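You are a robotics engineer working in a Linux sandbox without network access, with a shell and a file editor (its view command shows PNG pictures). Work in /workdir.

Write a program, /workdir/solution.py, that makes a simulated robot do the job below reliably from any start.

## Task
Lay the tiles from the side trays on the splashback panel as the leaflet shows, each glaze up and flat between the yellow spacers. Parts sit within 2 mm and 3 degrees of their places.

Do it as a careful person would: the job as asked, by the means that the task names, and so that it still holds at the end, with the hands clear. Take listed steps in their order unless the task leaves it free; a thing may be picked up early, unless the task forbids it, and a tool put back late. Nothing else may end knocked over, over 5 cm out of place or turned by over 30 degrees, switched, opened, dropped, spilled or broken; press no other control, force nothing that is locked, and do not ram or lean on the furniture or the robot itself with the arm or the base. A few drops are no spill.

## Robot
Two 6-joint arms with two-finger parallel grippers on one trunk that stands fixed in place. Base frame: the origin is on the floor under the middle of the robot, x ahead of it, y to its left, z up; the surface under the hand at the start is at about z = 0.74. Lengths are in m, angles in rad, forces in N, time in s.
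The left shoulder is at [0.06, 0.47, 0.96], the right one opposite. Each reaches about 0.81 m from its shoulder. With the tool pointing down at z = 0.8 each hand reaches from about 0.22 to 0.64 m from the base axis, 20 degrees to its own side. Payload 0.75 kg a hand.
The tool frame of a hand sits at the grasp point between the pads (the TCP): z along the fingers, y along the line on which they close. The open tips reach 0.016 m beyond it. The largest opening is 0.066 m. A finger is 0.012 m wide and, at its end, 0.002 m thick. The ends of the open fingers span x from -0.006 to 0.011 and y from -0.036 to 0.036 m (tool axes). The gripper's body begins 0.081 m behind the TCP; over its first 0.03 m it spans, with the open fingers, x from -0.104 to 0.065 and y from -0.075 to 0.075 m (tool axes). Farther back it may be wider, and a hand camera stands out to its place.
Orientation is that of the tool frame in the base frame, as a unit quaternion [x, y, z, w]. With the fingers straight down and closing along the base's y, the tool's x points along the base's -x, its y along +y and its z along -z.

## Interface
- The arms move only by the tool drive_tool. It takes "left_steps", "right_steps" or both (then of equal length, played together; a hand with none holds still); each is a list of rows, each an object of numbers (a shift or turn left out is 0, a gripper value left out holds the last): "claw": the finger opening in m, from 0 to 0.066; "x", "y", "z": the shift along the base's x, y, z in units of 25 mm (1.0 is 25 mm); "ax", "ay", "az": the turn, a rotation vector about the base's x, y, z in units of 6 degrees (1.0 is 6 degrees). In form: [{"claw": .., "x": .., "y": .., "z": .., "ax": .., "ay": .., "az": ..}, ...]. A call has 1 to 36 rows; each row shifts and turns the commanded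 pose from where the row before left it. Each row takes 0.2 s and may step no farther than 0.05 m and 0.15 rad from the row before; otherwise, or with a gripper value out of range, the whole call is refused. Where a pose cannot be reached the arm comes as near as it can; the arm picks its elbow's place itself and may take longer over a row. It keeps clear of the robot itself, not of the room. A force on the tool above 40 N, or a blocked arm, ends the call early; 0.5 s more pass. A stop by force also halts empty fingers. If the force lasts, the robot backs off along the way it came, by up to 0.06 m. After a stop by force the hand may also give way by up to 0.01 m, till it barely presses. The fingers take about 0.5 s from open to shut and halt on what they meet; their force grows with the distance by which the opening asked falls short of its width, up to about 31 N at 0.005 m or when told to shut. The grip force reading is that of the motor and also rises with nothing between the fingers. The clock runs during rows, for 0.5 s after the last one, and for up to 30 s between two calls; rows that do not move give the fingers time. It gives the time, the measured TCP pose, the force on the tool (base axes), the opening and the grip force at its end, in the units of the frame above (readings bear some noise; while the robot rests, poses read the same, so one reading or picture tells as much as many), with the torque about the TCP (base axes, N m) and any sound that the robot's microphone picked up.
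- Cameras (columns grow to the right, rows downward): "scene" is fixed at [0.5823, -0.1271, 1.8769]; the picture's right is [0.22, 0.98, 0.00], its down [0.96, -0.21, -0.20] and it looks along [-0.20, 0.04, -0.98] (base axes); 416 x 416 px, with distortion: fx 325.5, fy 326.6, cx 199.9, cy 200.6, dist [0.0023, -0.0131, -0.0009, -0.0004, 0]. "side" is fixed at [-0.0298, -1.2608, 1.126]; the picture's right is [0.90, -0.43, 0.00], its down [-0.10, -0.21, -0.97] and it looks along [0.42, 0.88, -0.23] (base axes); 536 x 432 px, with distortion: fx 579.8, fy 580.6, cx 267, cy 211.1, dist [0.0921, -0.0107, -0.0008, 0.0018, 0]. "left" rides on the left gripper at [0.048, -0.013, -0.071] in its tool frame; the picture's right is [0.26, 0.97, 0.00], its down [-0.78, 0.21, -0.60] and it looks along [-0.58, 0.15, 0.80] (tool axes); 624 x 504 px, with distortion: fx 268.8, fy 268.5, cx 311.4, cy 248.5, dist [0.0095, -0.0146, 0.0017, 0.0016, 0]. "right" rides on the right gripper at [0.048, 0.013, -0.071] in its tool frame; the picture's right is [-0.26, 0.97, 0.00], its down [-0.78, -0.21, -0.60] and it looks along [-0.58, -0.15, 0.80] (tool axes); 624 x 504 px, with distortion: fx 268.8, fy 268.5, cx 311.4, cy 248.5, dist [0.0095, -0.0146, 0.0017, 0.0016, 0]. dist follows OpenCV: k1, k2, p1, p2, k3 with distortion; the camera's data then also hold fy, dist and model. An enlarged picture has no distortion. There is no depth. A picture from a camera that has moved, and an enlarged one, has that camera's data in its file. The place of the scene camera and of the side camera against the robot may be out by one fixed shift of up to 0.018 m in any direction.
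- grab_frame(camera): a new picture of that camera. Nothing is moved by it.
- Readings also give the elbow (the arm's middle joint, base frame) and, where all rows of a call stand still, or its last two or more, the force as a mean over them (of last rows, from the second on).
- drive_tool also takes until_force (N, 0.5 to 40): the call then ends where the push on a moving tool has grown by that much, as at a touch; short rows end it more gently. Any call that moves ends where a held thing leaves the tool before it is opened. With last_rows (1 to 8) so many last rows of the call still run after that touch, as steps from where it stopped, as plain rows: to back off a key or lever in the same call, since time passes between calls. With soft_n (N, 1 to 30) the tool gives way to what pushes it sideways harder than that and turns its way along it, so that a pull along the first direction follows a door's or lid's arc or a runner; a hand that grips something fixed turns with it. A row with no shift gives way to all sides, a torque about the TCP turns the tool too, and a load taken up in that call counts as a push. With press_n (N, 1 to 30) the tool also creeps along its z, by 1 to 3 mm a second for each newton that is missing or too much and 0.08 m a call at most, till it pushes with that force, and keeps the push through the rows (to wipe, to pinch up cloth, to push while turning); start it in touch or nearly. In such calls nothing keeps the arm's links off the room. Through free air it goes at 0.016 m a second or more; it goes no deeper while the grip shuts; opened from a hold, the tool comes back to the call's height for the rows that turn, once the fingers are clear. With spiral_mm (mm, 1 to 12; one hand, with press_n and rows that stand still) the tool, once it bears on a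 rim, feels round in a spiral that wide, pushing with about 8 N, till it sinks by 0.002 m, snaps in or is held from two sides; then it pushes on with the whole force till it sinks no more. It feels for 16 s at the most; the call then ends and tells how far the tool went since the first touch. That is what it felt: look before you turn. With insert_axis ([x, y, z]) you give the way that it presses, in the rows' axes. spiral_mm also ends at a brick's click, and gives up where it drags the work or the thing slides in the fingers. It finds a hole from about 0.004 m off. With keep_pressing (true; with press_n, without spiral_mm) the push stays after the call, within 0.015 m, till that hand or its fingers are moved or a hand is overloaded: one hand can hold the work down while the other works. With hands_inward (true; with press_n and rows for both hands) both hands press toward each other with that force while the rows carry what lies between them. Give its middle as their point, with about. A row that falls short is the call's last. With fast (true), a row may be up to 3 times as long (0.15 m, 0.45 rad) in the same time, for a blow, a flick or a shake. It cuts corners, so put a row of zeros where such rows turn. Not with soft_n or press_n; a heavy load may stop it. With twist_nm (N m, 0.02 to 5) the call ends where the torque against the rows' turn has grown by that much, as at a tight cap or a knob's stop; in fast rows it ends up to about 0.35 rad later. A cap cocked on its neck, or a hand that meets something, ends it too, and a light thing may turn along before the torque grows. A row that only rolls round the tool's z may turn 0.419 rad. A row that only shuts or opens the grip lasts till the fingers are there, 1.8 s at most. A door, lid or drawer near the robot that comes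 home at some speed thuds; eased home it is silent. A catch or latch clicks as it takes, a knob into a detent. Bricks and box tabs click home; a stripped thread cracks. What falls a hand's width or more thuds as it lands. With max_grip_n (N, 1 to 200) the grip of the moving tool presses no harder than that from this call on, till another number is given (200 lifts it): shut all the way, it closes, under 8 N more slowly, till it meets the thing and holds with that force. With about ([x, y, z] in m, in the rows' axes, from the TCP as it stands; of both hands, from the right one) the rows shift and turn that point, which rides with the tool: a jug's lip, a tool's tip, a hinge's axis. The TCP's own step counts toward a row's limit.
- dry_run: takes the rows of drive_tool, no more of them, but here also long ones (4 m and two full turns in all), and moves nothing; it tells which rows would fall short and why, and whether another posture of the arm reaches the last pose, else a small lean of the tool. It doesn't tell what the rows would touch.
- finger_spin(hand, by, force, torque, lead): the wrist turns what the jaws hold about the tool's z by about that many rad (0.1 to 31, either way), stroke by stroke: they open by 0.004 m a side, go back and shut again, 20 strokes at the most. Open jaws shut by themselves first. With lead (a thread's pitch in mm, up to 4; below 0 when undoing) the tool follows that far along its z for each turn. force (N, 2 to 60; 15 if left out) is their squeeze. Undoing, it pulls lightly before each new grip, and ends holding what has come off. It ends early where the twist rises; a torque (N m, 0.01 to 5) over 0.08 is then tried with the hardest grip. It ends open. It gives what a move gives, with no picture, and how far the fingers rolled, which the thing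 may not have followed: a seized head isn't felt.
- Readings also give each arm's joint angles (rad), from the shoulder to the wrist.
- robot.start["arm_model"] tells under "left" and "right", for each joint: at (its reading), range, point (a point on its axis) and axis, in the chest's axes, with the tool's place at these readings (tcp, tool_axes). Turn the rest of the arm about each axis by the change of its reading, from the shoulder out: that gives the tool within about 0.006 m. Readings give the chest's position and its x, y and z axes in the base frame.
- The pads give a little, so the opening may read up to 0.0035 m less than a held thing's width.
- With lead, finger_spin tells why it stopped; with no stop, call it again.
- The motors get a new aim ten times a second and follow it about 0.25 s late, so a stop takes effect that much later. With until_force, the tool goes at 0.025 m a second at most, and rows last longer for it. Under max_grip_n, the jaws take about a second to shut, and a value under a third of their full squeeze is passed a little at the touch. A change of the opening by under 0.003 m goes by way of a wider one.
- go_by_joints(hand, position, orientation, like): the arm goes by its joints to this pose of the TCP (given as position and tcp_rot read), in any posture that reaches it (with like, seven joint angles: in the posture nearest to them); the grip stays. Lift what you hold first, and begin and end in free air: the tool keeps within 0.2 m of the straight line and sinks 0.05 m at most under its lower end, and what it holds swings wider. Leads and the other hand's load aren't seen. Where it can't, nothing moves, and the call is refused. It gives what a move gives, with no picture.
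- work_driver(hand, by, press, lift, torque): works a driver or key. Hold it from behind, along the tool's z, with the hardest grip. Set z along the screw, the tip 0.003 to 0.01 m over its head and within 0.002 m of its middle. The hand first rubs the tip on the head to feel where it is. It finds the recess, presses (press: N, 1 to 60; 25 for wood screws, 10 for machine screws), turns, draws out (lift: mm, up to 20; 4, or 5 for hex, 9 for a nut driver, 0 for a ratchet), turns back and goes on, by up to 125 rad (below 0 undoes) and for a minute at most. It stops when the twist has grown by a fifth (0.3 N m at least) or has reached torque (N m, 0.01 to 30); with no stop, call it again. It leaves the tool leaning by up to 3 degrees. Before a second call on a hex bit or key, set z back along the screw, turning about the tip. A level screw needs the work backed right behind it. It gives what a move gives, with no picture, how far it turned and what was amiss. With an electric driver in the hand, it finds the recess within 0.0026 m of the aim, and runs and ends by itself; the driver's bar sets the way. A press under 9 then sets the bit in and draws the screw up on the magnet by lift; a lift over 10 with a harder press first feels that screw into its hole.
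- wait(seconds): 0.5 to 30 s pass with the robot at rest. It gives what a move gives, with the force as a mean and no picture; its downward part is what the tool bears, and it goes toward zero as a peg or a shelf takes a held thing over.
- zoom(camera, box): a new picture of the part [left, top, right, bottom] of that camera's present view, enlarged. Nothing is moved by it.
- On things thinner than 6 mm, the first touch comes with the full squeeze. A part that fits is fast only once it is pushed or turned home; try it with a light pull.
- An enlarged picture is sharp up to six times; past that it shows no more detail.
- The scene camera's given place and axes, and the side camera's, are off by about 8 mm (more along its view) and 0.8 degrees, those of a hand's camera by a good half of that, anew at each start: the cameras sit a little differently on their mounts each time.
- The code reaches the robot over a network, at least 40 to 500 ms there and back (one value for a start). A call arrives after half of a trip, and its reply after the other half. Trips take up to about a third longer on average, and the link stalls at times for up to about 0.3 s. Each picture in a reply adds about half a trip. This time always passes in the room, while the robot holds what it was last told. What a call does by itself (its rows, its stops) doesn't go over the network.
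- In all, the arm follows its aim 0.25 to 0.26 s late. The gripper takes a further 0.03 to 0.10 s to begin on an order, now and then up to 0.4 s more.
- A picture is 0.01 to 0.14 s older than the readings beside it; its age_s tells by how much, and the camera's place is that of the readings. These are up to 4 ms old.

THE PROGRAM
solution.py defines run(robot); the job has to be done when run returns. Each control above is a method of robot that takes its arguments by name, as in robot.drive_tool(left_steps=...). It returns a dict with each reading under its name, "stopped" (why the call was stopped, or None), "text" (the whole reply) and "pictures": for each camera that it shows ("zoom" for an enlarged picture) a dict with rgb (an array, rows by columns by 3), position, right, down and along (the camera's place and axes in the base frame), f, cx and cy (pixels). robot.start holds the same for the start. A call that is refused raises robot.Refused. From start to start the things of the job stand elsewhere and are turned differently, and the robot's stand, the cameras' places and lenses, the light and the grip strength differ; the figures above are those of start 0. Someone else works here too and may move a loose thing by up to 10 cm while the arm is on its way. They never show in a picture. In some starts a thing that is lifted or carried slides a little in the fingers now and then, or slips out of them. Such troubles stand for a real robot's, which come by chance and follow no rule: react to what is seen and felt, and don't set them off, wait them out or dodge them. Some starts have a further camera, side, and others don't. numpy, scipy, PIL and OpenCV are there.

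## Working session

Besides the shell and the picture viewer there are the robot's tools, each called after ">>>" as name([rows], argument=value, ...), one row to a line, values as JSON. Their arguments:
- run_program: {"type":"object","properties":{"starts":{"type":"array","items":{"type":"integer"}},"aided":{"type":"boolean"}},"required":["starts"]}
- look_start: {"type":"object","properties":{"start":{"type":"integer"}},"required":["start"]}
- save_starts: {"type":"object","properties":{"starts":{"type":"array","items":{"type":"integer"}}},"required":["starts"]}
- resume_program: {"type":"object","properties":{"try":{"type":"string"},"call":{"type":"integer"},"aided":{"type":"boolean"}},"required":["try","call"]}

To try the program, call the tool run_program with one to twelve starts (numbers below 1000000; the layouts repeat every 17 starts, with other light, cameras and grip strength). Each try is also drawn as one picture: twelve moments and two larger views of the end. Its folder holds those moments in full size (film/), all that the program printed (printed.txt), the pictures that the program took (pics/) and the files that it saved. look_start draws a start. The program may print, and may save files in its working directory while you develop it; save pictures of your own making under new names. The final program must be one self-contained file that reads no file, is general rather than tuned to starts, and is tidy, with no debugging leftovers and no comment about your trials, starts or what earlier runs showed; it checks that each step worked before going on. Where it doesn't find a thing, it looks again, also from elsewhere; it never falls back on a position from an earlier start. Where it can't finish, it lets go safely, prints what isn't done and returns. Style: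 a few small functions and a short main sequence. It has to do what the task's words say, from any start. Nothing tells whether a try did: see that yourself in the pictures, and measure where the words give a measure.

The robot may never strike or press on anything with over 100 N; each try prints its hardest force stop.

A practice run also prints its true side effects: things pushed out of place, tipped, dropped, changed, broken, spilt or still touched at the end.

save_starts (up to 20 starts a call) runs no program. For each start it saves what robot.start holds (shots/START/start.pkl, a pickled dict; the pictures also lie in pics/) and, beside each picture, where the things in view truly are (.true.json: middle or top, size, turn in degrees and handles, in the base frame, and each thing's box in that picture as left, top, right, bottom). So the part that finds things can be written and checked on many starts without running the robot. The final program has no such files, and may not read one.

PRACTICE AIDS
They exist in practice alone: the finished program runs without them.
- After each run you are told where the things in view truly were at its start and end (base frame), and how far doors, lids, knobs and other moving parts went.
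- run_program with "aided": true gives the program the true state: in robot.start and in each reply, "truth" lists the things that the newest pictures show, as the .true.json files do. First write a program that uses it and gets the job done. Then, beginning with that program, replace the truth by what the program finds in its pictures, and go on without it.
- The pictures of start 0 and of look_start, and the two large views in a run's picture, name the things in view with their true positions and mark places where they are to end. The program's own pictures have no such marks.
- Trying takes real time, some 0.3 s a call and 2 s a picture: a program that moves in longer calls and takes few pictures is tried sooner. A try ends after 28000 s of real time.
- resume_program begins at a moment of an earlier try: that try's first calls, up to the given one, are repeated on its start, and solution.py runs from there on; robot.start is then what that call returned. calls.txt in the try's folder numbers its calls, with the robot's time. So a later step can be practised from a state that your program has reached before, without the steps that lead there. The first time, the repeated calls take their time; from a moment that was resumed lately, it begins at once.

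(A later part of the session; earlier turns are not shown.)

>>> run_program(starts=[92,96,97,98,99,100,101,102,103,104,105,109])

```text
start 92: the program ran to its end; ended at 969 s after 561 calls; force stops 0; side effects: none; picture: runs/033_start92/film.png
truly, at the start (base frame, m): small black tile middle [0.526, 0.317, 0.749], turned -60.0 degrees; small black tile middle [0.462, 0.282, 0.749], turned -61.0 degrees; small black tile middle [0.399, 0.248, 0.749], turned -62.0 degrees; small blue tile middle [0.495, 0.396, 0.749], turned -25.0 degrees; small blue tile middle [0.433, 0.355, 0.749], turned -60.0 degrees; small blue tile middle [0.366, 0.311, 0.749], turned -61.0 degrees; small white tile middle [0.69, -0.511, 0.749], turned -70.0 degrees; small white tile middle [0.628, -0.55, 0.749], turned 152.0 degrees; small white tile middle [0.556, -0.56, 0.749], turned -72.0 degrees; small white tile middle [0.487, -0.584, 0.749], turned -73.0 degrees; small white tile middle [0.664, -0.444, 0.749], turned -67.0 degrees; small white tile middle [0.596, -0.469, 0.749], turned -71.0 degrees; small white tile middle [0.531, -0.492, 0.749], turned -68.0 degrees; small white tile middle [0.463, -0.517, 0.749], turned -72.0 degrees; small white tile middle [0.654, -0.362, 0.749], turned -155.0 degrees; small white tile middle [0.573, -0.402, 0.749], turned -69.0 degrees
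truly, at the end (base frame, m): small black tile middle [0.496, -0.034, 0.766], turned -90.0 degrees; small black tile middle [0.496, -0.137, 0.766], turned -90.0 degrees; small black tile middle [0.495, -0.24, 0.766], turned -90.0 degrees; small blue tile middle [0.496, 0.018, 0.766], turned -90.0 degrees; small blue tile middle [0.495, -0.085, 0.766], turned 0.0 degrees; small blue tile middle [0.495, -0.188, 0.766], turned -90.0 degrees; small white tile middle [0.547, -0.034, 0.766], turned -90.0 degrees; small white tile middle [0.547, 0.018, 0.766], turned 180.0 degrees; small white tile middle [0.444, 0.018, 0.766], turned -90.0 degrees; small white tile middle [0.444, -0.085, 0.766], turned -90.0 degrees; small white tile middle [0.547, -0.085, 0.766], turned -90.0 degrees; small white tile middle [0.547, -0.188, 0.766], turned -90.0 degrees; small white tile middle [0.444, -0.034, 0.766], turned -90.0 degrees; small white tile middle [0.444, -0.241, 0.766], turned 90.0 degrees; small white tile middle [0.547, -0.137, 0.766], turned 180.0 degrees; small white tile middle [0.547, -0.241, 0.766], turned -90.0 degrees
(1, 3) stopped in row 4 (left hand): the held thing left 
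(0, 1) stopped in row 4 (right hand): the held thing left
(0, 1) stopped in row 11 (right hand): the held thing lef
laid 18

start 96: the program ran to its end; ended at 938 s after 541 calls; force stops 0; side effects: none; picture: runs/033_start96/film.png
truly, at the start (base frame, m): small black tile middle [0.614, 0.365, 0.749], turned -72.0 degrees; small black tile middle [0.544, 0.344, 0.749], turned -73.0 degrees; small black tile middle [0.455, 0.325, 0.749], turned -71.0 degrees; small blue tile middle [0.593, 0.433, 0.749], turned -76.0 degrees; small blue tile middle [0.524, 0.413, 0.749], turned -74.0 degrees; small blue tile middle [0.456, 0.392, 0.749], turned -73.0 degrees; small white tile middle [0.54, -0.502, 0.749], turned -109.0 degrees; small white tile middle [0.471, -0.478, 0.749], turned -110.0 degrees; small white tile middle [0.404, -0.456, 0.749], turned -111.0 degrees; small white tile middle [0.336, -0.432, 0.749], turned -112.0 degrees; small white tile middle [0.562, -0.434, 0.749], turned -106.0 degrees; small white tile middle [0.493, -0.41, 0.749], turned -110.0 degrees; small white tile middle [0.428, -0.388, 0.749], turned -107.0 degrees; small white tile middle [0.359, -0.364, 0.749], turned -111.0 degrees; small white tile middle [0.585, -0.368, 0.749], turned -108.0 degrees; small white tile middle [0.519, -0.327, 0.749], turned -106.0 degrees
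truly, at the end (base frame, m): small black tile middle [0.496, 0.015, 0.766], turned -90.0 degrees; small black tile middle [0.496, -0.087, 0.766], turned -90.0 degrees; small black tile middle [0.495, -0.191, 0.766], turned -90.0 degrees; small blue tile middle [0.496, -0.035, 0.766], turned -90.0 degrees; small blue tile middle [0.496, 0.068, 0.766], turned -90.0 degrees; small blue tile middle [0.496, -0.138, 0.766], turned -90.0 degrees; small white tile middle [0.547, -0.086, 0.766], turned -90.0 degrees; small white tile middle [0.444, -0.035, 0.766], turned -90.0 degrees; small white tile middle [0.444, -0.138, 0.766], turned -180.0 degrees; small white tile middle [0.444, -0.191, 0.766], turned -180.0 degrees; small white tile middle [0.547, 0.068, 0.766], turned -90.0 degrees; small white tile middle [0.547, -0.138, 0.766], turned -90.0 degrees; small white tile middle [0.444, 0.015, 0.766], turned -90.0 degrees; small white tile middle [0.444, -0.087, 0.766], turned -90.0 degrees; small white tile middle [0.547, 0.015, 0.766], turned -90.0 degrees; small white tile middle [0.547, -0.035, 0.766], turned -90.0 degrees
(2, 4) stopped in row 14 (right hand): the held thing lef
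(0, 5) a tile is not where it was
(0, 1) stopped in row 7 (right hand): the held thing left
laid 18

start 97: the program ran to its end; ended at 933 s after 515 calls; force stops 0; side effects: none; picture: runs/033_start97/film.png
truly, at the start (base frame, m): small black tile middle [0.57, 0.319, 0.749], turned -80.0 degrees; small black tile middle [0.498, 0.308, 0.749], turned -81.0 degrees; small black tile middle [0.427, 0.297, 0.749], turned -82.0 degrees; small blue tile middle [0.558, 0.389, 0.749], turned -84.0 degrees; small blue tile middle [0.487, 0.379, 0.749], turned -82.0 degrees; small blue tile middle [0.418, 0.368, 0.749], turned -81.0 degrees; small white tile middle [0.593, -0.481, 0.749], turned 176.0 degrees; small white tile middle [0.504, -0.477, 0.749], turned -81.0 degrees; small white tile middle [0.434, -0.489, 0.749], turned -83.0 degrees; small white tile middle [0.363, -0.5, 0.749], turned -84.0 degrees; small white tile middle [0.563, -0.394, 0.749], turned -78.0 degrees; small white tile middle [0.491, -0.406, 0.749], turned -82.0 degrees; small white tile middle [0.422, -0.418, 0.749], turned -79.0 degrees; small white tile middle [0.351, -0.429, 0.749], turned -83.0 degrees; small white tile middle [0.551, -0.325, 0.749], turned -80.0 degrees; small white tile middle [0.48, -0.337, 0.749], turned -80.0 degrees
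truly, at the end (base frame, m): small black tile middle [0.496, 0.015, 0.766], turned -90.0 degrees; small black tile middle [0.496, -0.087, 0.766], turned -90.0 degrees; small black tile middle [0.495, -0.191, 0.766], turned -90.0 degrees; small blue tile middle [0.496, -0.035, 0.766], turned -90.0 degrees; small blue tile middle [0.495, 0.068, 0.766], turned -90.0 degrees; small blue tile middle [0.496, -0.138, 0.766], turned -90.0 degrees; small white tile middle [0.548, 0.016, 0.766], turned -180.0 degrees; small white tile middle [0.547, -0.087, 0.766], turned -90.0 degrees; small white tile middle [0.444, -0.035, 0.766], turned -90.0 degrees; small white tile middle [0.444, -0.138, 0.766], turned 0.0 degrees; small white tile middle [0.547, 0.067, 0.766], turned -90.0 degrees; small white tile middle [0.547, -0.191, 0.766], turned -90.0 degrees; small white tile middle [0.444, 0.068, 0.766], turned -90.0 degrees; small white tile middle [0.444, -0.191, 0.766], turned 0.0 degrees; small white tile middle [0.547, -0.035, 0.766], turned 0.0 degrees; small white tile middle [0.547, -0.138, 0.766], turned -90.0 degrees
laid 18

start 98: the program ran to its end; ended at 949 s after 511 calls; force stops 0; side effects: none; picture: runs/033_start98/film.png
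truly, at the start (base frame, m): small black tile middle [0.577, 0.309, 0.749], turned -95.0 degrees; small black tile middle [0.505, 0.317, 0.749], turned -96.0 degrees; small black tile middle [0.433, 0.324, 0.749], turned -96.0 degrees; small blue tile middle [0.584, 0.38, 0.749], turned -99.0 degrees; small blue tile middle [0.512, 0.388, 0.749], turned -97.0 degrees; small blue tile middle [0.442, 0.395, 0.749], turned -95.0 degrees; small white tile middle [0.598, -0.468, 0.749], turned 149.0 degrees; small white tile middle [0.519, -0.476, 0.749], turned -76.0 degrees; small white tile middle [0.451, -0.495, 0.749], turned -77.0 degrees; small white tile middle [0.381, -0.513, 0.749], turned -78.0 degrees; small white tile middle [0.57, -0.388, 0.749], turned -72.0 degrees; small white tile middle [0.5, -0.407, 0.749], turned -76.0 degrees; small white tile middle [0.432, -0.425, 0.749], turned -73.0 degrees; small white tile middle [0.363, -0.444, 0.749], turned -77.0 degrees; small white tile middle [0.552, -0.321, 0.749], turned -74.0 degrees; small white tile middle [0.482, -0.339, 0.749], turned -74.0 degrees
truly, at the end (base frame, m): small black tile middle [0.495, 0.015, 0.766], turned -90.0 degrees; small black tile middle [0.495, -0.087, 0.766], turned -90.0 degrees; small black tile middle [0.495, -0.191, 0.766], turned -90.0 degrees; small blue tile middle [0.496, -0.035, 0.766], turned -90.0 degrees; small blue tile middle [0.495, 0.067, 0.766], turned -90.0 degrees; small blue tile middle [0.496, -0.138, 0.766], turned -90.0 degrees; small white tile middle [0.547, 0.015, 0.766], turned -180.0 degrees; small white tile middle [0.547, -0.087, 0.766], turned -90.0 degrees; small white tile middle [0.444, 0.015, 0.766], turned 0.0 degrees; small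 white tile middle [0.444, -0.087, 0.766], turned 0.0 degrees; small white tile middle [0.547, -0.035, 0.766], turned 0.0 degrees; small white tile middle [0.547, -0.138, 0.766], turned -90.0 degrees; small white tile middle [0.444, -0.035, 0.766], turned 0.0 degrees; small white tile middle [0.444, -0.138, 0.766], turned 0.0 degrees; small white tile middle [0.547, 0.067, 0.766], turned -90.0 degrees; small white tile middle [0.547, -0.191, 0.766], turned -90.0 degrees
laid 18

start 99: the program ran to its end; ended at 1714 s after 788 calls; force stops 0; side effects: none; picture: runs/033_start99/film.png
truly, at the start (base frame, m): small black tile middle [0.532, 0.296, 0.749], turned -80.0 degrees; small black tile middle [0.464, 0.273, 0.749], turned -11.0 degrees; small black tile middle [0.389, 0.274, 0.749], turned -81.0 degrees; small blue tile middle [0.52, 0.367, 0.749], turned -84.0 degrees; small blue tile middle [0.449, 0.356, 0.749], turned -82.0 degrees; small blue tile middle [0.38, 0.345, 0.749], turned -80.0 degrees; small white tile middle [0.581, -0.523, 0.749], turned -99.0 degrees; small white tile middle [0.509, -0.512, 0.749], turned -99.0 degrees; small white tile middle [0.439, -0.503, 0.749], turned -100.0 degrees; small white tile middle [0.368, -0.492, 0.749], turned -101.0 degrees; small white tile middle [0.59, -0.451, 0.749], turned -95.0 degrees; small white tile middle [0.518, -0.441, 0.749], turned -99.0 degrees; small white tile middle [0.449, -0.431, 0.749], turned -96.0 degrees; small white tile middle [0.378, -0.421, 0.749], turned -100.0 degrees; small white tile middle [0.6, -0.382, 0.749], turned -97.0 degrees; small white tile middle [0.529, -0.372, 0.749], turned -97.0 degrees
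truly, at the end (base frame, m): small black tile middle [0.496, -0.034, 0.766], turned -90.0 degrees; small black tile middle [0.495, -0.137, 0.766], turned 0.0 degrees; small black tile middle [0.495, -0.241, 0.766], turned -90.0 degrees; small blue tile middle [0.496, 0.018, 0.766], turned 0.0 degrees; small blue tile middle [0.496, -0.085, 0.766], turned -90.0 degrees; small blue tile middle [0.496, -0.188, 0.766], turned -90.0 degrees; small white tile middle [0.547, -0.085, 0.766], turned -90.0 degrees; small white tile middle [0.547, -0.188, 0.766], turned -90.0 degrees; small white tile middle [0.444, -0.034, 0.766], turned -179.0 degrees; small white tile middle [0.444, -0.189, 0.766], turned -180.0 degrees; small white tile middle [0.548, -0.034, 0.766], turned 0.0 degrees; small white tile middle [0.537, -0.307, 0.754], turned -87.0 degrees; small white tile middle [0.444, 0.018, 0.766], turned -180.0 degrees; small white tile middle [0.444, -0.137, 0.766], turned 180.0 degrees; small white tile middle [0.547, 0.018, 0.766], turned -90.0 degrees; small white tile middle [0.547, -0.137, 0.766], turned -90.0 degrees
(2, 4) stopped in row 9 (right hand): the held thing left
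(2, 1) stopped in row 7 (right hand): the held thing left
(2, 0) stopped in row 8 (right hand): the held thing left
(1, 5) stopped in row 15 (left hand): the held thing left
(1, 0) a stray tile was not made out
(0, 4) stopped in row 15 (right hand): the held thing lef
(0, 0) a tile was lost from sight
(0, 0) a stray tile was not made out
(0, 0) a stray tile was not made out
(0, 0) a stray tile was not made out
(0, 0) a stray tile was not made out
(0, 0) a stray tile was not made out
(0, 0) a stray tile was not made out
(0, 0) a stray tile was not made out
(0, 0) a stray tile was not made out
(0, 0) a stray tile was not made out
(0, 0) a stray tile was not made out
(0, 0) a tile is not where it was
(0, 0) a stray tile was not made out
(0, 0) a stray tile was not made out
(0, 0) a stray tile was not made out
(0, 0) a tile is not where it was
(0, 0) a stray tile was not made out
(0, 0) a stray tile was not made out
(0, 0) a stray tile was not made out
(0, 0) a stray tile was not made out
(0, 0) a stray tile was not made out
Not done: the white tile of row 0, column 0.
laid 17

start 100: the program ran to its end; ended at 1665 s after 849 calls; force stops 14, the hardest at 45 N; side effects: none; picture: runs/033_start100/film.png
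truly, at the start (base frame, m): small black tile middle [0.535, 0.385, 0.749], turned -65.0 degrees; small black tile middle [0.468, 0.356, 0.749], turned -66.0 degrees; small black tile middle [0.402, 0.327, 0.749], turned -67.0 degrees; small blue tile middle [0.505, 0.45, 0.749], turned -69.0 degrees; small blue tile middle [0.439, 0.421, 0.749], turned -67.0 degrees; small blue tile middle [0.375, 0.392, 0.749], turned -65.0 degrees; small white tile middle [0.721, -0.439, 0.749], turned -95.0 degrees; small white tile middle [0.648, -0.433, 0.749], turned -95.0 degrees; small white tile middle [0.578, -0.428, 0.749], turned -97.0 degrees; small white tile middle [0.506, -0.421, 0.749], turned -98.0 degrees; small white tile middle [0.725, -0.367, 0.749], turned -92.0 degrees; small white tile middle [0.653, -0.361, 0.749], turned -96.0 degrees; small white tile middle [0.584, -0.356, 0.749], turned -93.0 degrees; small white tile middle [0.512, -0.35, 0.749], turned -97.0 degrees; small white tile middle [0.731, -0.297, 0.749], turned -94.0 degrees; small white tile middle [0.66, -0.291, 0.749], turned -94.0 degrees
truly, at the end (base frame, m): small black tile middle [0.496, -0.037, 0.766], turned -90.0 degrees; small black tile middle [0.496, 0.065, 0.766], turned -90.0 degrees; small black tile middle [0.496, -0.141, 0.766], turned -90.0 degrees; small blue tile middle [0.496, 0.014, 0.766], turned 180.0 degrees; small blue tile middle [0.496, -0.088, 0.766], turned 0.0 degrees; small blue tile middle [0.495, 0.118, 0.766], turned 0.0 degrees; small white tile middle [0.444, 0.015, 0.766], turned -90.0 degrees; small white tile middle [0.574, -0.205, 0.745], turned -89.0 degrees; small white tile middle [0.547, -0.141, 0.766], turned -90.0 degrees; small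 white tile middle [0.444, -0.089, 0.766], turned -90.0 degrees; small white tile middle [0.547, -0.037, 0.766], turned -90.0 degrees; small white tile middle [0.547, 0.065, 0.766], turned -90.0 degrees; small white tile middle [0.547, 0.118, 0.766], turned -90.0 degrees; small white tile middle [0.444, 0.065, 0.766], turned -90.0 degrees; small white tile middle [0.444, 0.118, 0.766], turned -90.0 degrees; small white tile middle [0.547, 0.014, 0.766], turned -90.0 degrees
(2, 1) stopped in row 11 (right hand): the held thing lef
(0, 0) a tile is not where it was
(0, 0) a tile is not where it was
(0, 0) a stray tile was not made out
(0, 0) a stray tile was not made out
(0, 0) stopped in row 6 (right hand): the force on the to
(0, 0) a tile was lost from sight
(0, 0) stopped in row 7 (right hand): the force on the to
(0, 0) a tile was lost from sight
(0, 0) stopped in row 7 (right hand): the force on the to
(0, 0) a tile is not where it was
(0, 0) stopped in row 4 (right hand): the force on the to
(0, 0) a tile was lost from sight
(0, 0) the fingers did not get down beside a tile
(0, 0) a tile is not where it was
(0, 0) stopped in row 8 (right hand): the force on the to
(0, 0) a tile is not where it was
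(0, 0) the fingers did not get down beside a tile
(0, 0) a tile was lost from sight
(0, 0) stopped in row 5 (right hand): the force on the to
(0, 0) a tile is not where it was
(0, 0) stopped in row 6 (right hand): the force on the to
Not done: the white tile of row 0, column 0.
laid 17

start 101: the program ran to its end; ended at 1964 s after 992 calls; force stops 0; side effects: none; picture: runs/033_start101/film.png
truly, at the start (base frame, m): small black tile middle [0.623, 0.39, 0.749], turned -73.0 degrees; small black tile middle [0.553, 0.37, 0.749], turned -74.0 degrees; small black tile middle [0.483, 0.35, 0.749], turned -75.0 degrees; small blue tile middle [0.603, 0.458, 0.749], turned -77.0 degrees; small blue tile middle [0.533, 0.439, 0.749], turned -75.0 degrees; small blue tile middle [0.465, 0.419, 0.749], turned -73.0 degrees; small white tile middle [0.644, -0.508, 0.749], turned -125.0 degrees; small white tile middle [0.582, -0.472, 0.749], turned -111.0 degrees; small white tile middle [0.516, -0.448, 0.749], turned -113.0 degrees; small white tile middle [0.449, -0.421, 0.749], turned -114.0 degrees; small white tile middle [0.675, -0.431, 0.749], turned -108.0 degrees; small white tile middle [0.607, -0.405, 0.749], turned -112.0 degrees; small white tile middle [0.542, -0.38, 0.749], turned -109.0 degrees; small white tile middle [0.475, -0.354, 0.749], turned -113.0 degrees; small white tile middle [0.7, -0.365, 0.749], turned -110.0 degrees; small white tile middle [0.633, -0.339, 0.749], turned -110.0 degrees
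truly, at the end (base frame, m): small black tile middle [0.495, 0.065, 0.766], turned -90.0 degrees; small black tile middle [0.495, -0.037, 0.766], turned -90.0 degrees; small black tile middle [0.495, -0.14, 0.766], turned -89.0 degrees; small blue tile middle [0.496, 0.015, 0.766], turned 0.0 degrees; small blue tile middle [0.495, 0.118, 0.766], turned -90.0 degrees; small blue tile middle [0.496, -0.088, 0.766], turned -90.0 degrees; small white tile middle [0.547, -0.036, 0.766], turned -90.0 degrees; small white tile middle [0.547, -0.141, 0.766], turned -90.0 degrees; small white tile middle [0.487, -0.263, 0.749], turned -110.0 degrees; small white tile middle [0.444, 0.117, 0.766], turned -90.0 degrees; small white tile middle [0.547, 0.014, 0.766], turned -90.0 degrees; small white tile middle [0.547, 0.117, 0.766], turned -90.0 degrees; small white tile middle [0.444, 0.015, 0.766], turned -90.0 degrees; small white tile middle [0.444, -0.037, 0.766], turned -90.0 degrees; small white tile middle [0.444, -0.089, 0.766], turned -90.0 degrees; small white tile middle [0.547, 0.065, 0.766], turned -90.0 degrees
(2, 3) a tile slipped out of the fingers
(2, 0) a tile is not where it was
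(1, 3) stopped in row 5 (left hand): the held thing left 
(1, 1) stopped in row 9 (right hand): the held thing left
(1, 1) a tile is not where it was
(1, 1) stopped in row 8 (right hand): the held thing left
(1, 1) stopped in row 7 (right hand): the held thing left
(1, 0) stopped in row 18 (left hand): the held thing left
(0, 3) stopped in row 12 (right hand): the held thing lef
(0, 2) stopped in row 8 (right hand): the held thing left
(0, 2) the fingers did not get down beside a tile
(0, 2) the fingers did not get down beside a tile
(0, 2) the fingers did not get down beside a tile
(0, 2) the fingers did not get down beside a tile
(0, 2) stopped in row 6 (right hand): the held thing left
(0, 0) no white tile can be brought to its place
(0, 0) the fingers did not close on a tile
(0, 0) the fingers did not get down beside a tile
(0, 0) the fingers did not close on a tile
(0, 0) the fingers did not get down beside a tile
(0, 0) the fingers did not close on a tile
(0, 0) the fingers did not get down beside a tile
(0, 0) the fingers did not close on a tile
(0, 0) the fingers did not get down beside a tile
(0, 0) the fingers did not close on a tile
(0, 0) the fingers did not get down beside a tile
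(0, 0) the fingers did not close on a tile
(0, 0) the fingers did not get down beside a tile
(0, 0) the fingers did not close on a tile
(0, 0) the fingers did not get down beside a tile
(0, 0) the fingers did not close on a tile
Not done: 1 tiles are not laid, as the fingers did not close on a tile.
Not done: the white tile of row 0, column 0.
laid 17

start 102: the program ran to its end; ended at 979 s after 498 calls; force stops 0; side effects: none; picture: runs/033_start102/film.png
truly, at the start (base frame, m): small black tile middle [0.517, 0.326, 0.749], turned -76.0 degrees; small black tile middle [0.446, 0.31, 0.749], turned -77.0 degrees; small black tile middle [0.376, 0.293, 0.749], turned -77.0 degrees; small blue tile middle [0.5, 0.395, 0.749], turned -80.0 degrees; small blue tile middle [0.43, 0.379, 0.749], turned -78.0 degrees; small blue tile middle [0.361, 0.363, 0.749], turned -76.0 degrees; small white tile middle [0.621, -0.477, 0.749], turned -77.0 degrees; small white tile middle [0.55, -0.495, 0.749], turned -77.0 degrees; small white tile middle [0.482, -0.512, 0.749], turned -79.0 degrees; small white tile middle [0.411, -0.528, 0.749], turned -79.0 degrees; small white tile middle [0.603, -0.408, 0.749], turned -74.0 degrees; small white tile middle [0.533, -0.425, 0.749], turned -77.0 degrees; small white tile middle [0.465, -0.441, 0.749], turned -75.0 degrees; small white tile middle [0.395, -0.458, 0.749], turned -78.0 degrees; small white tile middle [0.587, -0.34, 0.749], turned -76.0 degrees; small white tile middle [0.517, -0.356, 0.749], turned -75.0 degrees
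truly, at the end (base frame, m): small black tile middle [0.496, 0.015, 0.766], turned -90.0 degrees; small black tile middle [0.496, -0.087, 0.766], turned -90.0 degrees; small black tile middle [0.495, -0.191, 0.766], turned -90.0 degrees; small blue tile middle [0.496, -0.035, 0.766], turned -180.0 degrees; small blue tile middle [0.495, 0.068, 0.766], turned -90.0 degrees; small blue tile middle [0.495, -0.138, 0.766], turned -90.0 degrees; small white tile middle [0.547, -0.035, 0.766], turned 0.0 degrees; small white tile middle [0.547, 0.068, 0.766], turned -90.0 degrees; small white tile middle [0.444, -0.035, 0.766], turned -90.0 degrees; small white tile middle [0.443, 0.067, 0.766], turned 0.0 degrees; small white tile middle [0.547, 0.015, 0.766], turned -90.0 degrees; small white tile middle [0.547, -0.19, 0.766], turned -90.0 degrees; small white tile middle [0.444, 0.016, 0.766], turned 0.0 degrees; small white tile middle [0.444, -0.191, 0.766], turned 0.0 degrees; small white tile middle [0.547, -0.086, 0.766], turned -90.0 degrees; small white tile middle [0.547, -0.138, 0.766], turned -90.0 degrees
laid 18

start 103: the program ran to its end; ended at 874 s after 472 calls; force stops 0; side effects: none; picture: runs/033_start103/film.png
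truly, at the start (base frame, m): small black tile middle [0.49, 0.291, 0.749], turned -96.0 degrees; small black tile middle [0.417, 0.301, 0.749], turned -97.0 degrees; small black tile middle [0.346, 0.31, 0.749], turned -98.0 degrees; small blue tile middle [0.498, 0.362, 0.749], turned -100.0 degrees; small blue tile middle [0.426, 0.372, 0.749], turned -98.0 degrees; small blue tile middle [0.357, 0.381, 0.749], turned -97.0 degrees; small white tile middle [0.667, -0.528, 0.749], turned -10.0 degrees; small white tile middle [0.602, -0.511, 0.749], turned -100.0 degrees; small white tile middle [0.533, -0.5, 0.749], turned -101.0 degrees; small white tile middle [0.461, -0.488, 0.749], turned -102.0 degrees; small white tile middle [0.684, -0.451, 0.749], turned -96.0 degrees; small white tile middle [0.613, -0.44, 0.749], turned -100.0 degrees; small white tile middle [0.544, -0.429, 0.749], turned -97.0 degrees; small white tile middle [0.473, -0.417, 0.749], turned -101.0 degrees; small white tile middle [0.695, -0.382, 0.749], turned -98.0 degrees; small white tile middle [0.625, -0.37, 0.749], turned -98.0 degrees
truly, at the end (base frame, m): small black tile middle [0.496, 0.015, 0.766], turned -180.0 degrees; small black tile middle [0.496, -0.087, 0.766], turned -90.0 degrees; small black tile middle [0.495, -0.191, 0.766], turned -180.0 degrees; small blue tile middle [0.496, -0.035, 0.766], turned 180.0 degrees; small blue tile middle [0.495, 0.068, 0.766], turned -90.0 degrees; small blue tile middle [0.496, -0.138, 0.766], turned -180.0 degrees; small white tile middle [0.547, -0.087, 0.766], turned 0.0 degrees; small white tile middle [0.547, -0.191, 0.766], turned -90.0 degrees; small white tile middle [0.444, 0.067, 0.766], turned -90.0 degrees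; small white tile middle [0.444, -0.19, 0.766], turned -89.0 degrees; small white tile middle [0.547, 0.067, 0.766], turned -90.0 degrees; small white tile middle [0.547, -0.138, 0.766], turned -90.0 degrees; small white tile middle [0.444, -0.035, 0.766], turned -90.0 degrees; small white tile middle [0.444, -0.139, 0.766], turned -90.0 degrees; small white tile middle [0.547, 0.015, 0.766], turned -90.0 degrees; small white tile middle [0.547, -0.035, 0.766], turned -90.0 degrees
laid 18

start 104: the program ran to its end; ended at 1056 s after 588 calls; force stops 0; side effects: none; picture: runs/033_start104/film.png
truly, at the start (base frame, m): small black tile middle [0.54, 0.361, 0.749], turned -103.0 degrees; small black tile middle [0.469, 0.379, 0.749], turned -104.0 degrees; small black tile middle [0.399, 0.397, 0.749], turned -105.0 degrees; small blue tile middle [0.556, 0.43, 0.749], turned -107.0 degrees; small blue tile middle [0.487, 0.448, 0.749], turned -105.0 degrees; small blue tile middle [0.418, 0.465, 0.749], turned -103.0 degrees; small white tile middle [0.675, -0.423, 0.749], turned -74.0 degrees; small white tile middle [0.605, -0.444, 0.749], turned -74.0 degrees; small white tile middle [0.538, -0.465, 0.749], turned -76.0 degrees; small white tile middle [0.468, -0.485, 0.749], turned -76.0 degrees; small white tile middle [0.653, -0.355, 0.749], turned -71.0 degrees; small white tile middle [0.584, -0.376, 0.749], turned -74.0 degrees; small white tile middle [0.517, -0.396, 0.749], turned -72.0 degrees; small white tile middle [0.448, -0.416, 0.749], turned -75.0 degrees; small white tile middle [0.633, -0.288, 0.749], turned -73.0 degrees; small white tile middle [0.568, -0.294, 0.749], turned 25.0 degrees
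truly, at the end (base frame, m): small black tile middle [0.496, -0.037, 0.766], turned -90.0 degrees; small black tile middle [0.495, 0.065, 0.766], turned -90.0 degrees; small black tile middle [0.495, -0.141, 0.766], turned -180.0 degrees; small blue tile middle [0.496, 0.014, 0.766], turned 180.0 degrees; small blue tile middle [0.496, -0.088, 0.766], turned -90.0 degrees; small blue tile middle [0.495, 0.118, 0.766], turned -90.0 degrees; small white tile middle [0.547, -0.037, 0.766], turned -90.0 degrees; small white tile middle [0.547, 0.118, 0.766], turned -90.0 degrees; small white tile middle [0.445, 0.014, 0.766], turned -90.0 degrees; small white tile middle [0.443, -0.089, 0.766], turned -90.0 degrees; small white tile middle [0.547, 0.065, 0.766], turned -90.0 degrees; small white tile middle [0.547, -0.141, 0.766], turned -90.0 degrees; small white tile middle [0.444, -0.037, 0.766], turned -90.0 degrees; small white tile middle [0.444, 0.117, 0.766], turned -90.0 degrees; small white tile middle [0.548, -0.088, 0.766], turned -90.0 degrees; small white tile middle [0.547, 0.014, 0.766], turned 89.0 degrees
(2, 4) stopped in row 5 (left hand): the held thing left 
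(1, 5) stopped in row 4 (left hand): the held thing left 
(0, 3) stopped in row 4 (right hand): the held thing left
laid 18

start 105: the program ran to its end; ended at 953 s after 546 calls; force stops 0; side effects: none; picture: runs/033_start105/film.png
truly, at the start (base frame, m): small black tile middle [0.576, 0.302, 0.749], turned -88.0 degrees; small black tile middle [0.503, 0.301, 0.749], turned -89.0 degrees; small black tile middle [0.431, 0.299, 0.749], turned -89.0 degrees; small blue tile middle [0.574, 0.373, 0.749], turned -92.0 degrees; small blue tile middle [0.502, 0.372, 0.749], turned -90.0 degrees; small blue tile middle [0.431, 0.37, 0.749], turned -88.0 degrees; small white tile middle [0.553, -0.532, 0.749], turned -109.0 degrees; small white tile middle [0.484, -0.51, 0.749], turned -109.0 degrees; small white tile middle [0.417, -0.488, 0.749], turned -111.0 degrees; small white tile middle [0.349, -0.464, 0.749], turned -111.0 degrees; small white tile middle [0.575, -0.464, 0.749], turned -106.0 degrees; small white tile middle [0.506, -0.441, 0.749], turned -109.0 degrees; small white tile middle [0.44, -0.419, 0.749], turned -107.0 degrees; small white tile middle [0.371, -0.396, 0.749], turned -110.0 degrees; small white tile middle [0.614, -0.391, 0.749], turned 81.0 degrees; small white tile middle [0.529, -0.375, 0.749], turned -107.0 degrees
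truly, at the end (base frame, m): small black tile middle [0.496, 0.015, 0.766], turned -90.0 degrees; small black tile middle [0.496, -0.087, 0.766], turned -90.0 degrees; small black tile middle [0.495, -0.191, 0.766], turned -90.0 degrees; small blue tile middle [0.496, -0.035, 0.766], turned -90.0 degrees; small blue tile middle [0.495, 0.068, 0.766], turned -90.0 degrees; small blue tile middle [0.495, -0.138, 0.766], turned -90.0 degrees; small white tile middle [0.547, -0.086, 0.766], turned -90.0 degrees; small white tile middle [0.547, -0.191, 0.766], turned -90.0 degrees; small white tile middle [0.444, -0.088, 0.766], turned 180.0 degrees; small white tile middle [0.444, -0.19, 0.766], turned -180.0 degrees; small white tile middle [0.547, 0.068, 0.766], turned -90.0 degrees; small white tile middle [0.547, -0.138, 0.766], turned -90.0 degrees; small white tile middle [0.445, -0.035, 0.766], turned -90.0 degrees; small white tile middle [0.444, -0.138, 0.766], turned -180.0 degrees; small white tile middle [0.547, 0.015, 0.766], turned 90.0 degrees; small white tile middle [0.547, -0.035, 0.766], turned -90.0 degrees
(2, 4) stopped in row 9 (left hand): the held thing left 
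(2, 1) stopped in row 10 (right hand): the held thing lef
laid 18

start 109: the program ran to its end; ended at 915 s after 517 calls; force stops 0; side effects: none; picture: runs/033_start109/film.png
truly, at the start (base frame, m): small black tile middle [0.526, 0.317, 0.749], turned -60.0 degrees; small black tile middle [0.462, 0.282, 0.749], turned -61.0 degrees; small black tile middle [0.399, 0.248, 0.749], turned -62.0 degrees; small blue tile middle [0.495, 0.396, 0.749], turned -25.0 degrees; small blue tile middle [0.433, 0.355, 0.749], turned -60.0 degrees; small blue tile middle [0.366, 0.311, 0.749], turned -61.0 degrees; small white tile middle [0.69, -0.511, 0.749], turned -70.0 degrees; small white tile middle [0.628, -0.55, 0.749], turned 152.0 degrees; small white tile middle [0.556, -0.56, 0.749], turned -72.0 degrees; small white tile middle [0.487, -0.584, 0.749], turned -73.0 degrees; small white tile middle [0.664, -0.444, 0.749], turned -67.0 degrees; small white tile middle [0.596, -0.469, 0.749], turned -71.0 degrees; small white tile middle [0.531, -0.492, 0.749], turned -68.0 degrees; small white tile middle [0.463, -0.517, 0.749], turned -72.0 degrees; small white tile middle [0.654, -0.362, 0.749], turned -155.0 degrees; small white tile middle [0.573, -0.402, 0.749], turned -69.0 degrees
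truly, at the end (base frame, m): small black tile middle [0.496, -0.034, 0.766], turned -90.0 degrees; small black tile middle [0.495, -0.137, 0.766], turned -90.0 degrees; small black tile middle [0.495, -0.24, 0.766], turned -90.0 degrees; small blue tile middle [0.496, 0.018, 0.766], turned -90.0 degrees; small blue tile middle [0.495, -0.085, 0.766], turned -90.0 degrees; small blue tile middle [0.495, -0.188, 0.766], turned -90.0 degrees; small white tile middle [0.548, -0.034, 0.766], turned -90.0 degrees; small white tile middle [0.548, -0.137, 0.766], turned -180.0 degrees; small white tile middle [0.444, 0.017, 0.766], turned -90.0 degrees; small white tile middle [0.445, -0.085, 0.766], turned -90.0 degrees; small white tile middle [0.547, 0.018, 0.766], turned 0.0 degrees; small white tile middle [0.546, -0.189, 0.766], turned -90.0 degrees; small white tile middle [0.444, -0.034, 0.766], turned -90.0 degrees; small white tile middle [0.444, -0.188, 0.766], turned -90.0 degrees; small white tile middle [0.547, -0.086, 0.766], turned 180.0 degrees; small white tile middle [0.547, -0.24, 0.766], turned -90.0 degrees
(2, 0) stopped in row 14 (right hand): the held thing lef
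(1, 0) stopped in row 11 (right hand): the held thing lef
laid 18
```

```bash
cd /workdir && ls && ls runs | tail -30 && wc -l src/*
```

```text
__pycache__
a.py
col.pkl
col2.pkl
ctx.sh
dbg.py
dev.py
e1.py
e2.py
e3.py
e3lib.py
e4.py
e5.py
ed.py
ends.py
final.sh
fing.py
geo.py
held.pkl
ix.py
m.py
mk.sh
mont.py
mounts.pkl
old_tiles.py
pics
runs
sab.py
sab2.py
sab3.py
sab4.py
scan.py
sh2.py
shots
show.py
solution.py
solution_029dev.py
src
src_013
src_015
src_017
src_020
src_022
src_022b
src_027
src_032
start0
t1.py
t10.py
t11.py
t12.py
t13.py
t14.py
t15.py
t16.py
t17.py
t18.py
t19.py
t2.py
t20.py
t21.py
t22.py
t22b.py
t22c.py
t23.py
t23b.py
t24.py
t25.py
t26.py
t27.py
t28.py
t29.py
t3.py
t30.py
t31.py
t32.py
t33.py
t34.py
t35.py
t36.py
t37.py
t38.py
t39.py
t4.py
t40.py
t41.py
t42.py
t43.py
t44.py
t45.py
t46.py
t47.py
t48.py
t5.py
t6.py
t7.py
t8.py
t9.py
t9b.py
t_fing.py
t_fit.py
t_geo.py
t_geo2.py
t_panel.py
t_pitch.py
t_prof.py
t_tiles.py
t_z.py
tr.py
v
x0.py
x1.py
029_start91
029_start92
029_start93
029_start94
029_start95
030_start92
031_start57
031_start74
031_start77
031_start80
031_start83
031_start92
032_start57
032_start74
032_start77
032_start80
032_start83
032_start89
033_start100
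033_start101
033_start102
033_start103
033_start104
033_start105
033_start109
033_start92
033_start96
033_start97
033_start98
033_start99
   65 src/a_base.py
  123 src/b_view.py
  144 src/c_panel.py
  180 src/d_tiles.py
  275 src/e_arm.py
  175 src/f_site.py
  120 src/g_plan.py
  396 src/h_job.py
 1478 total
```

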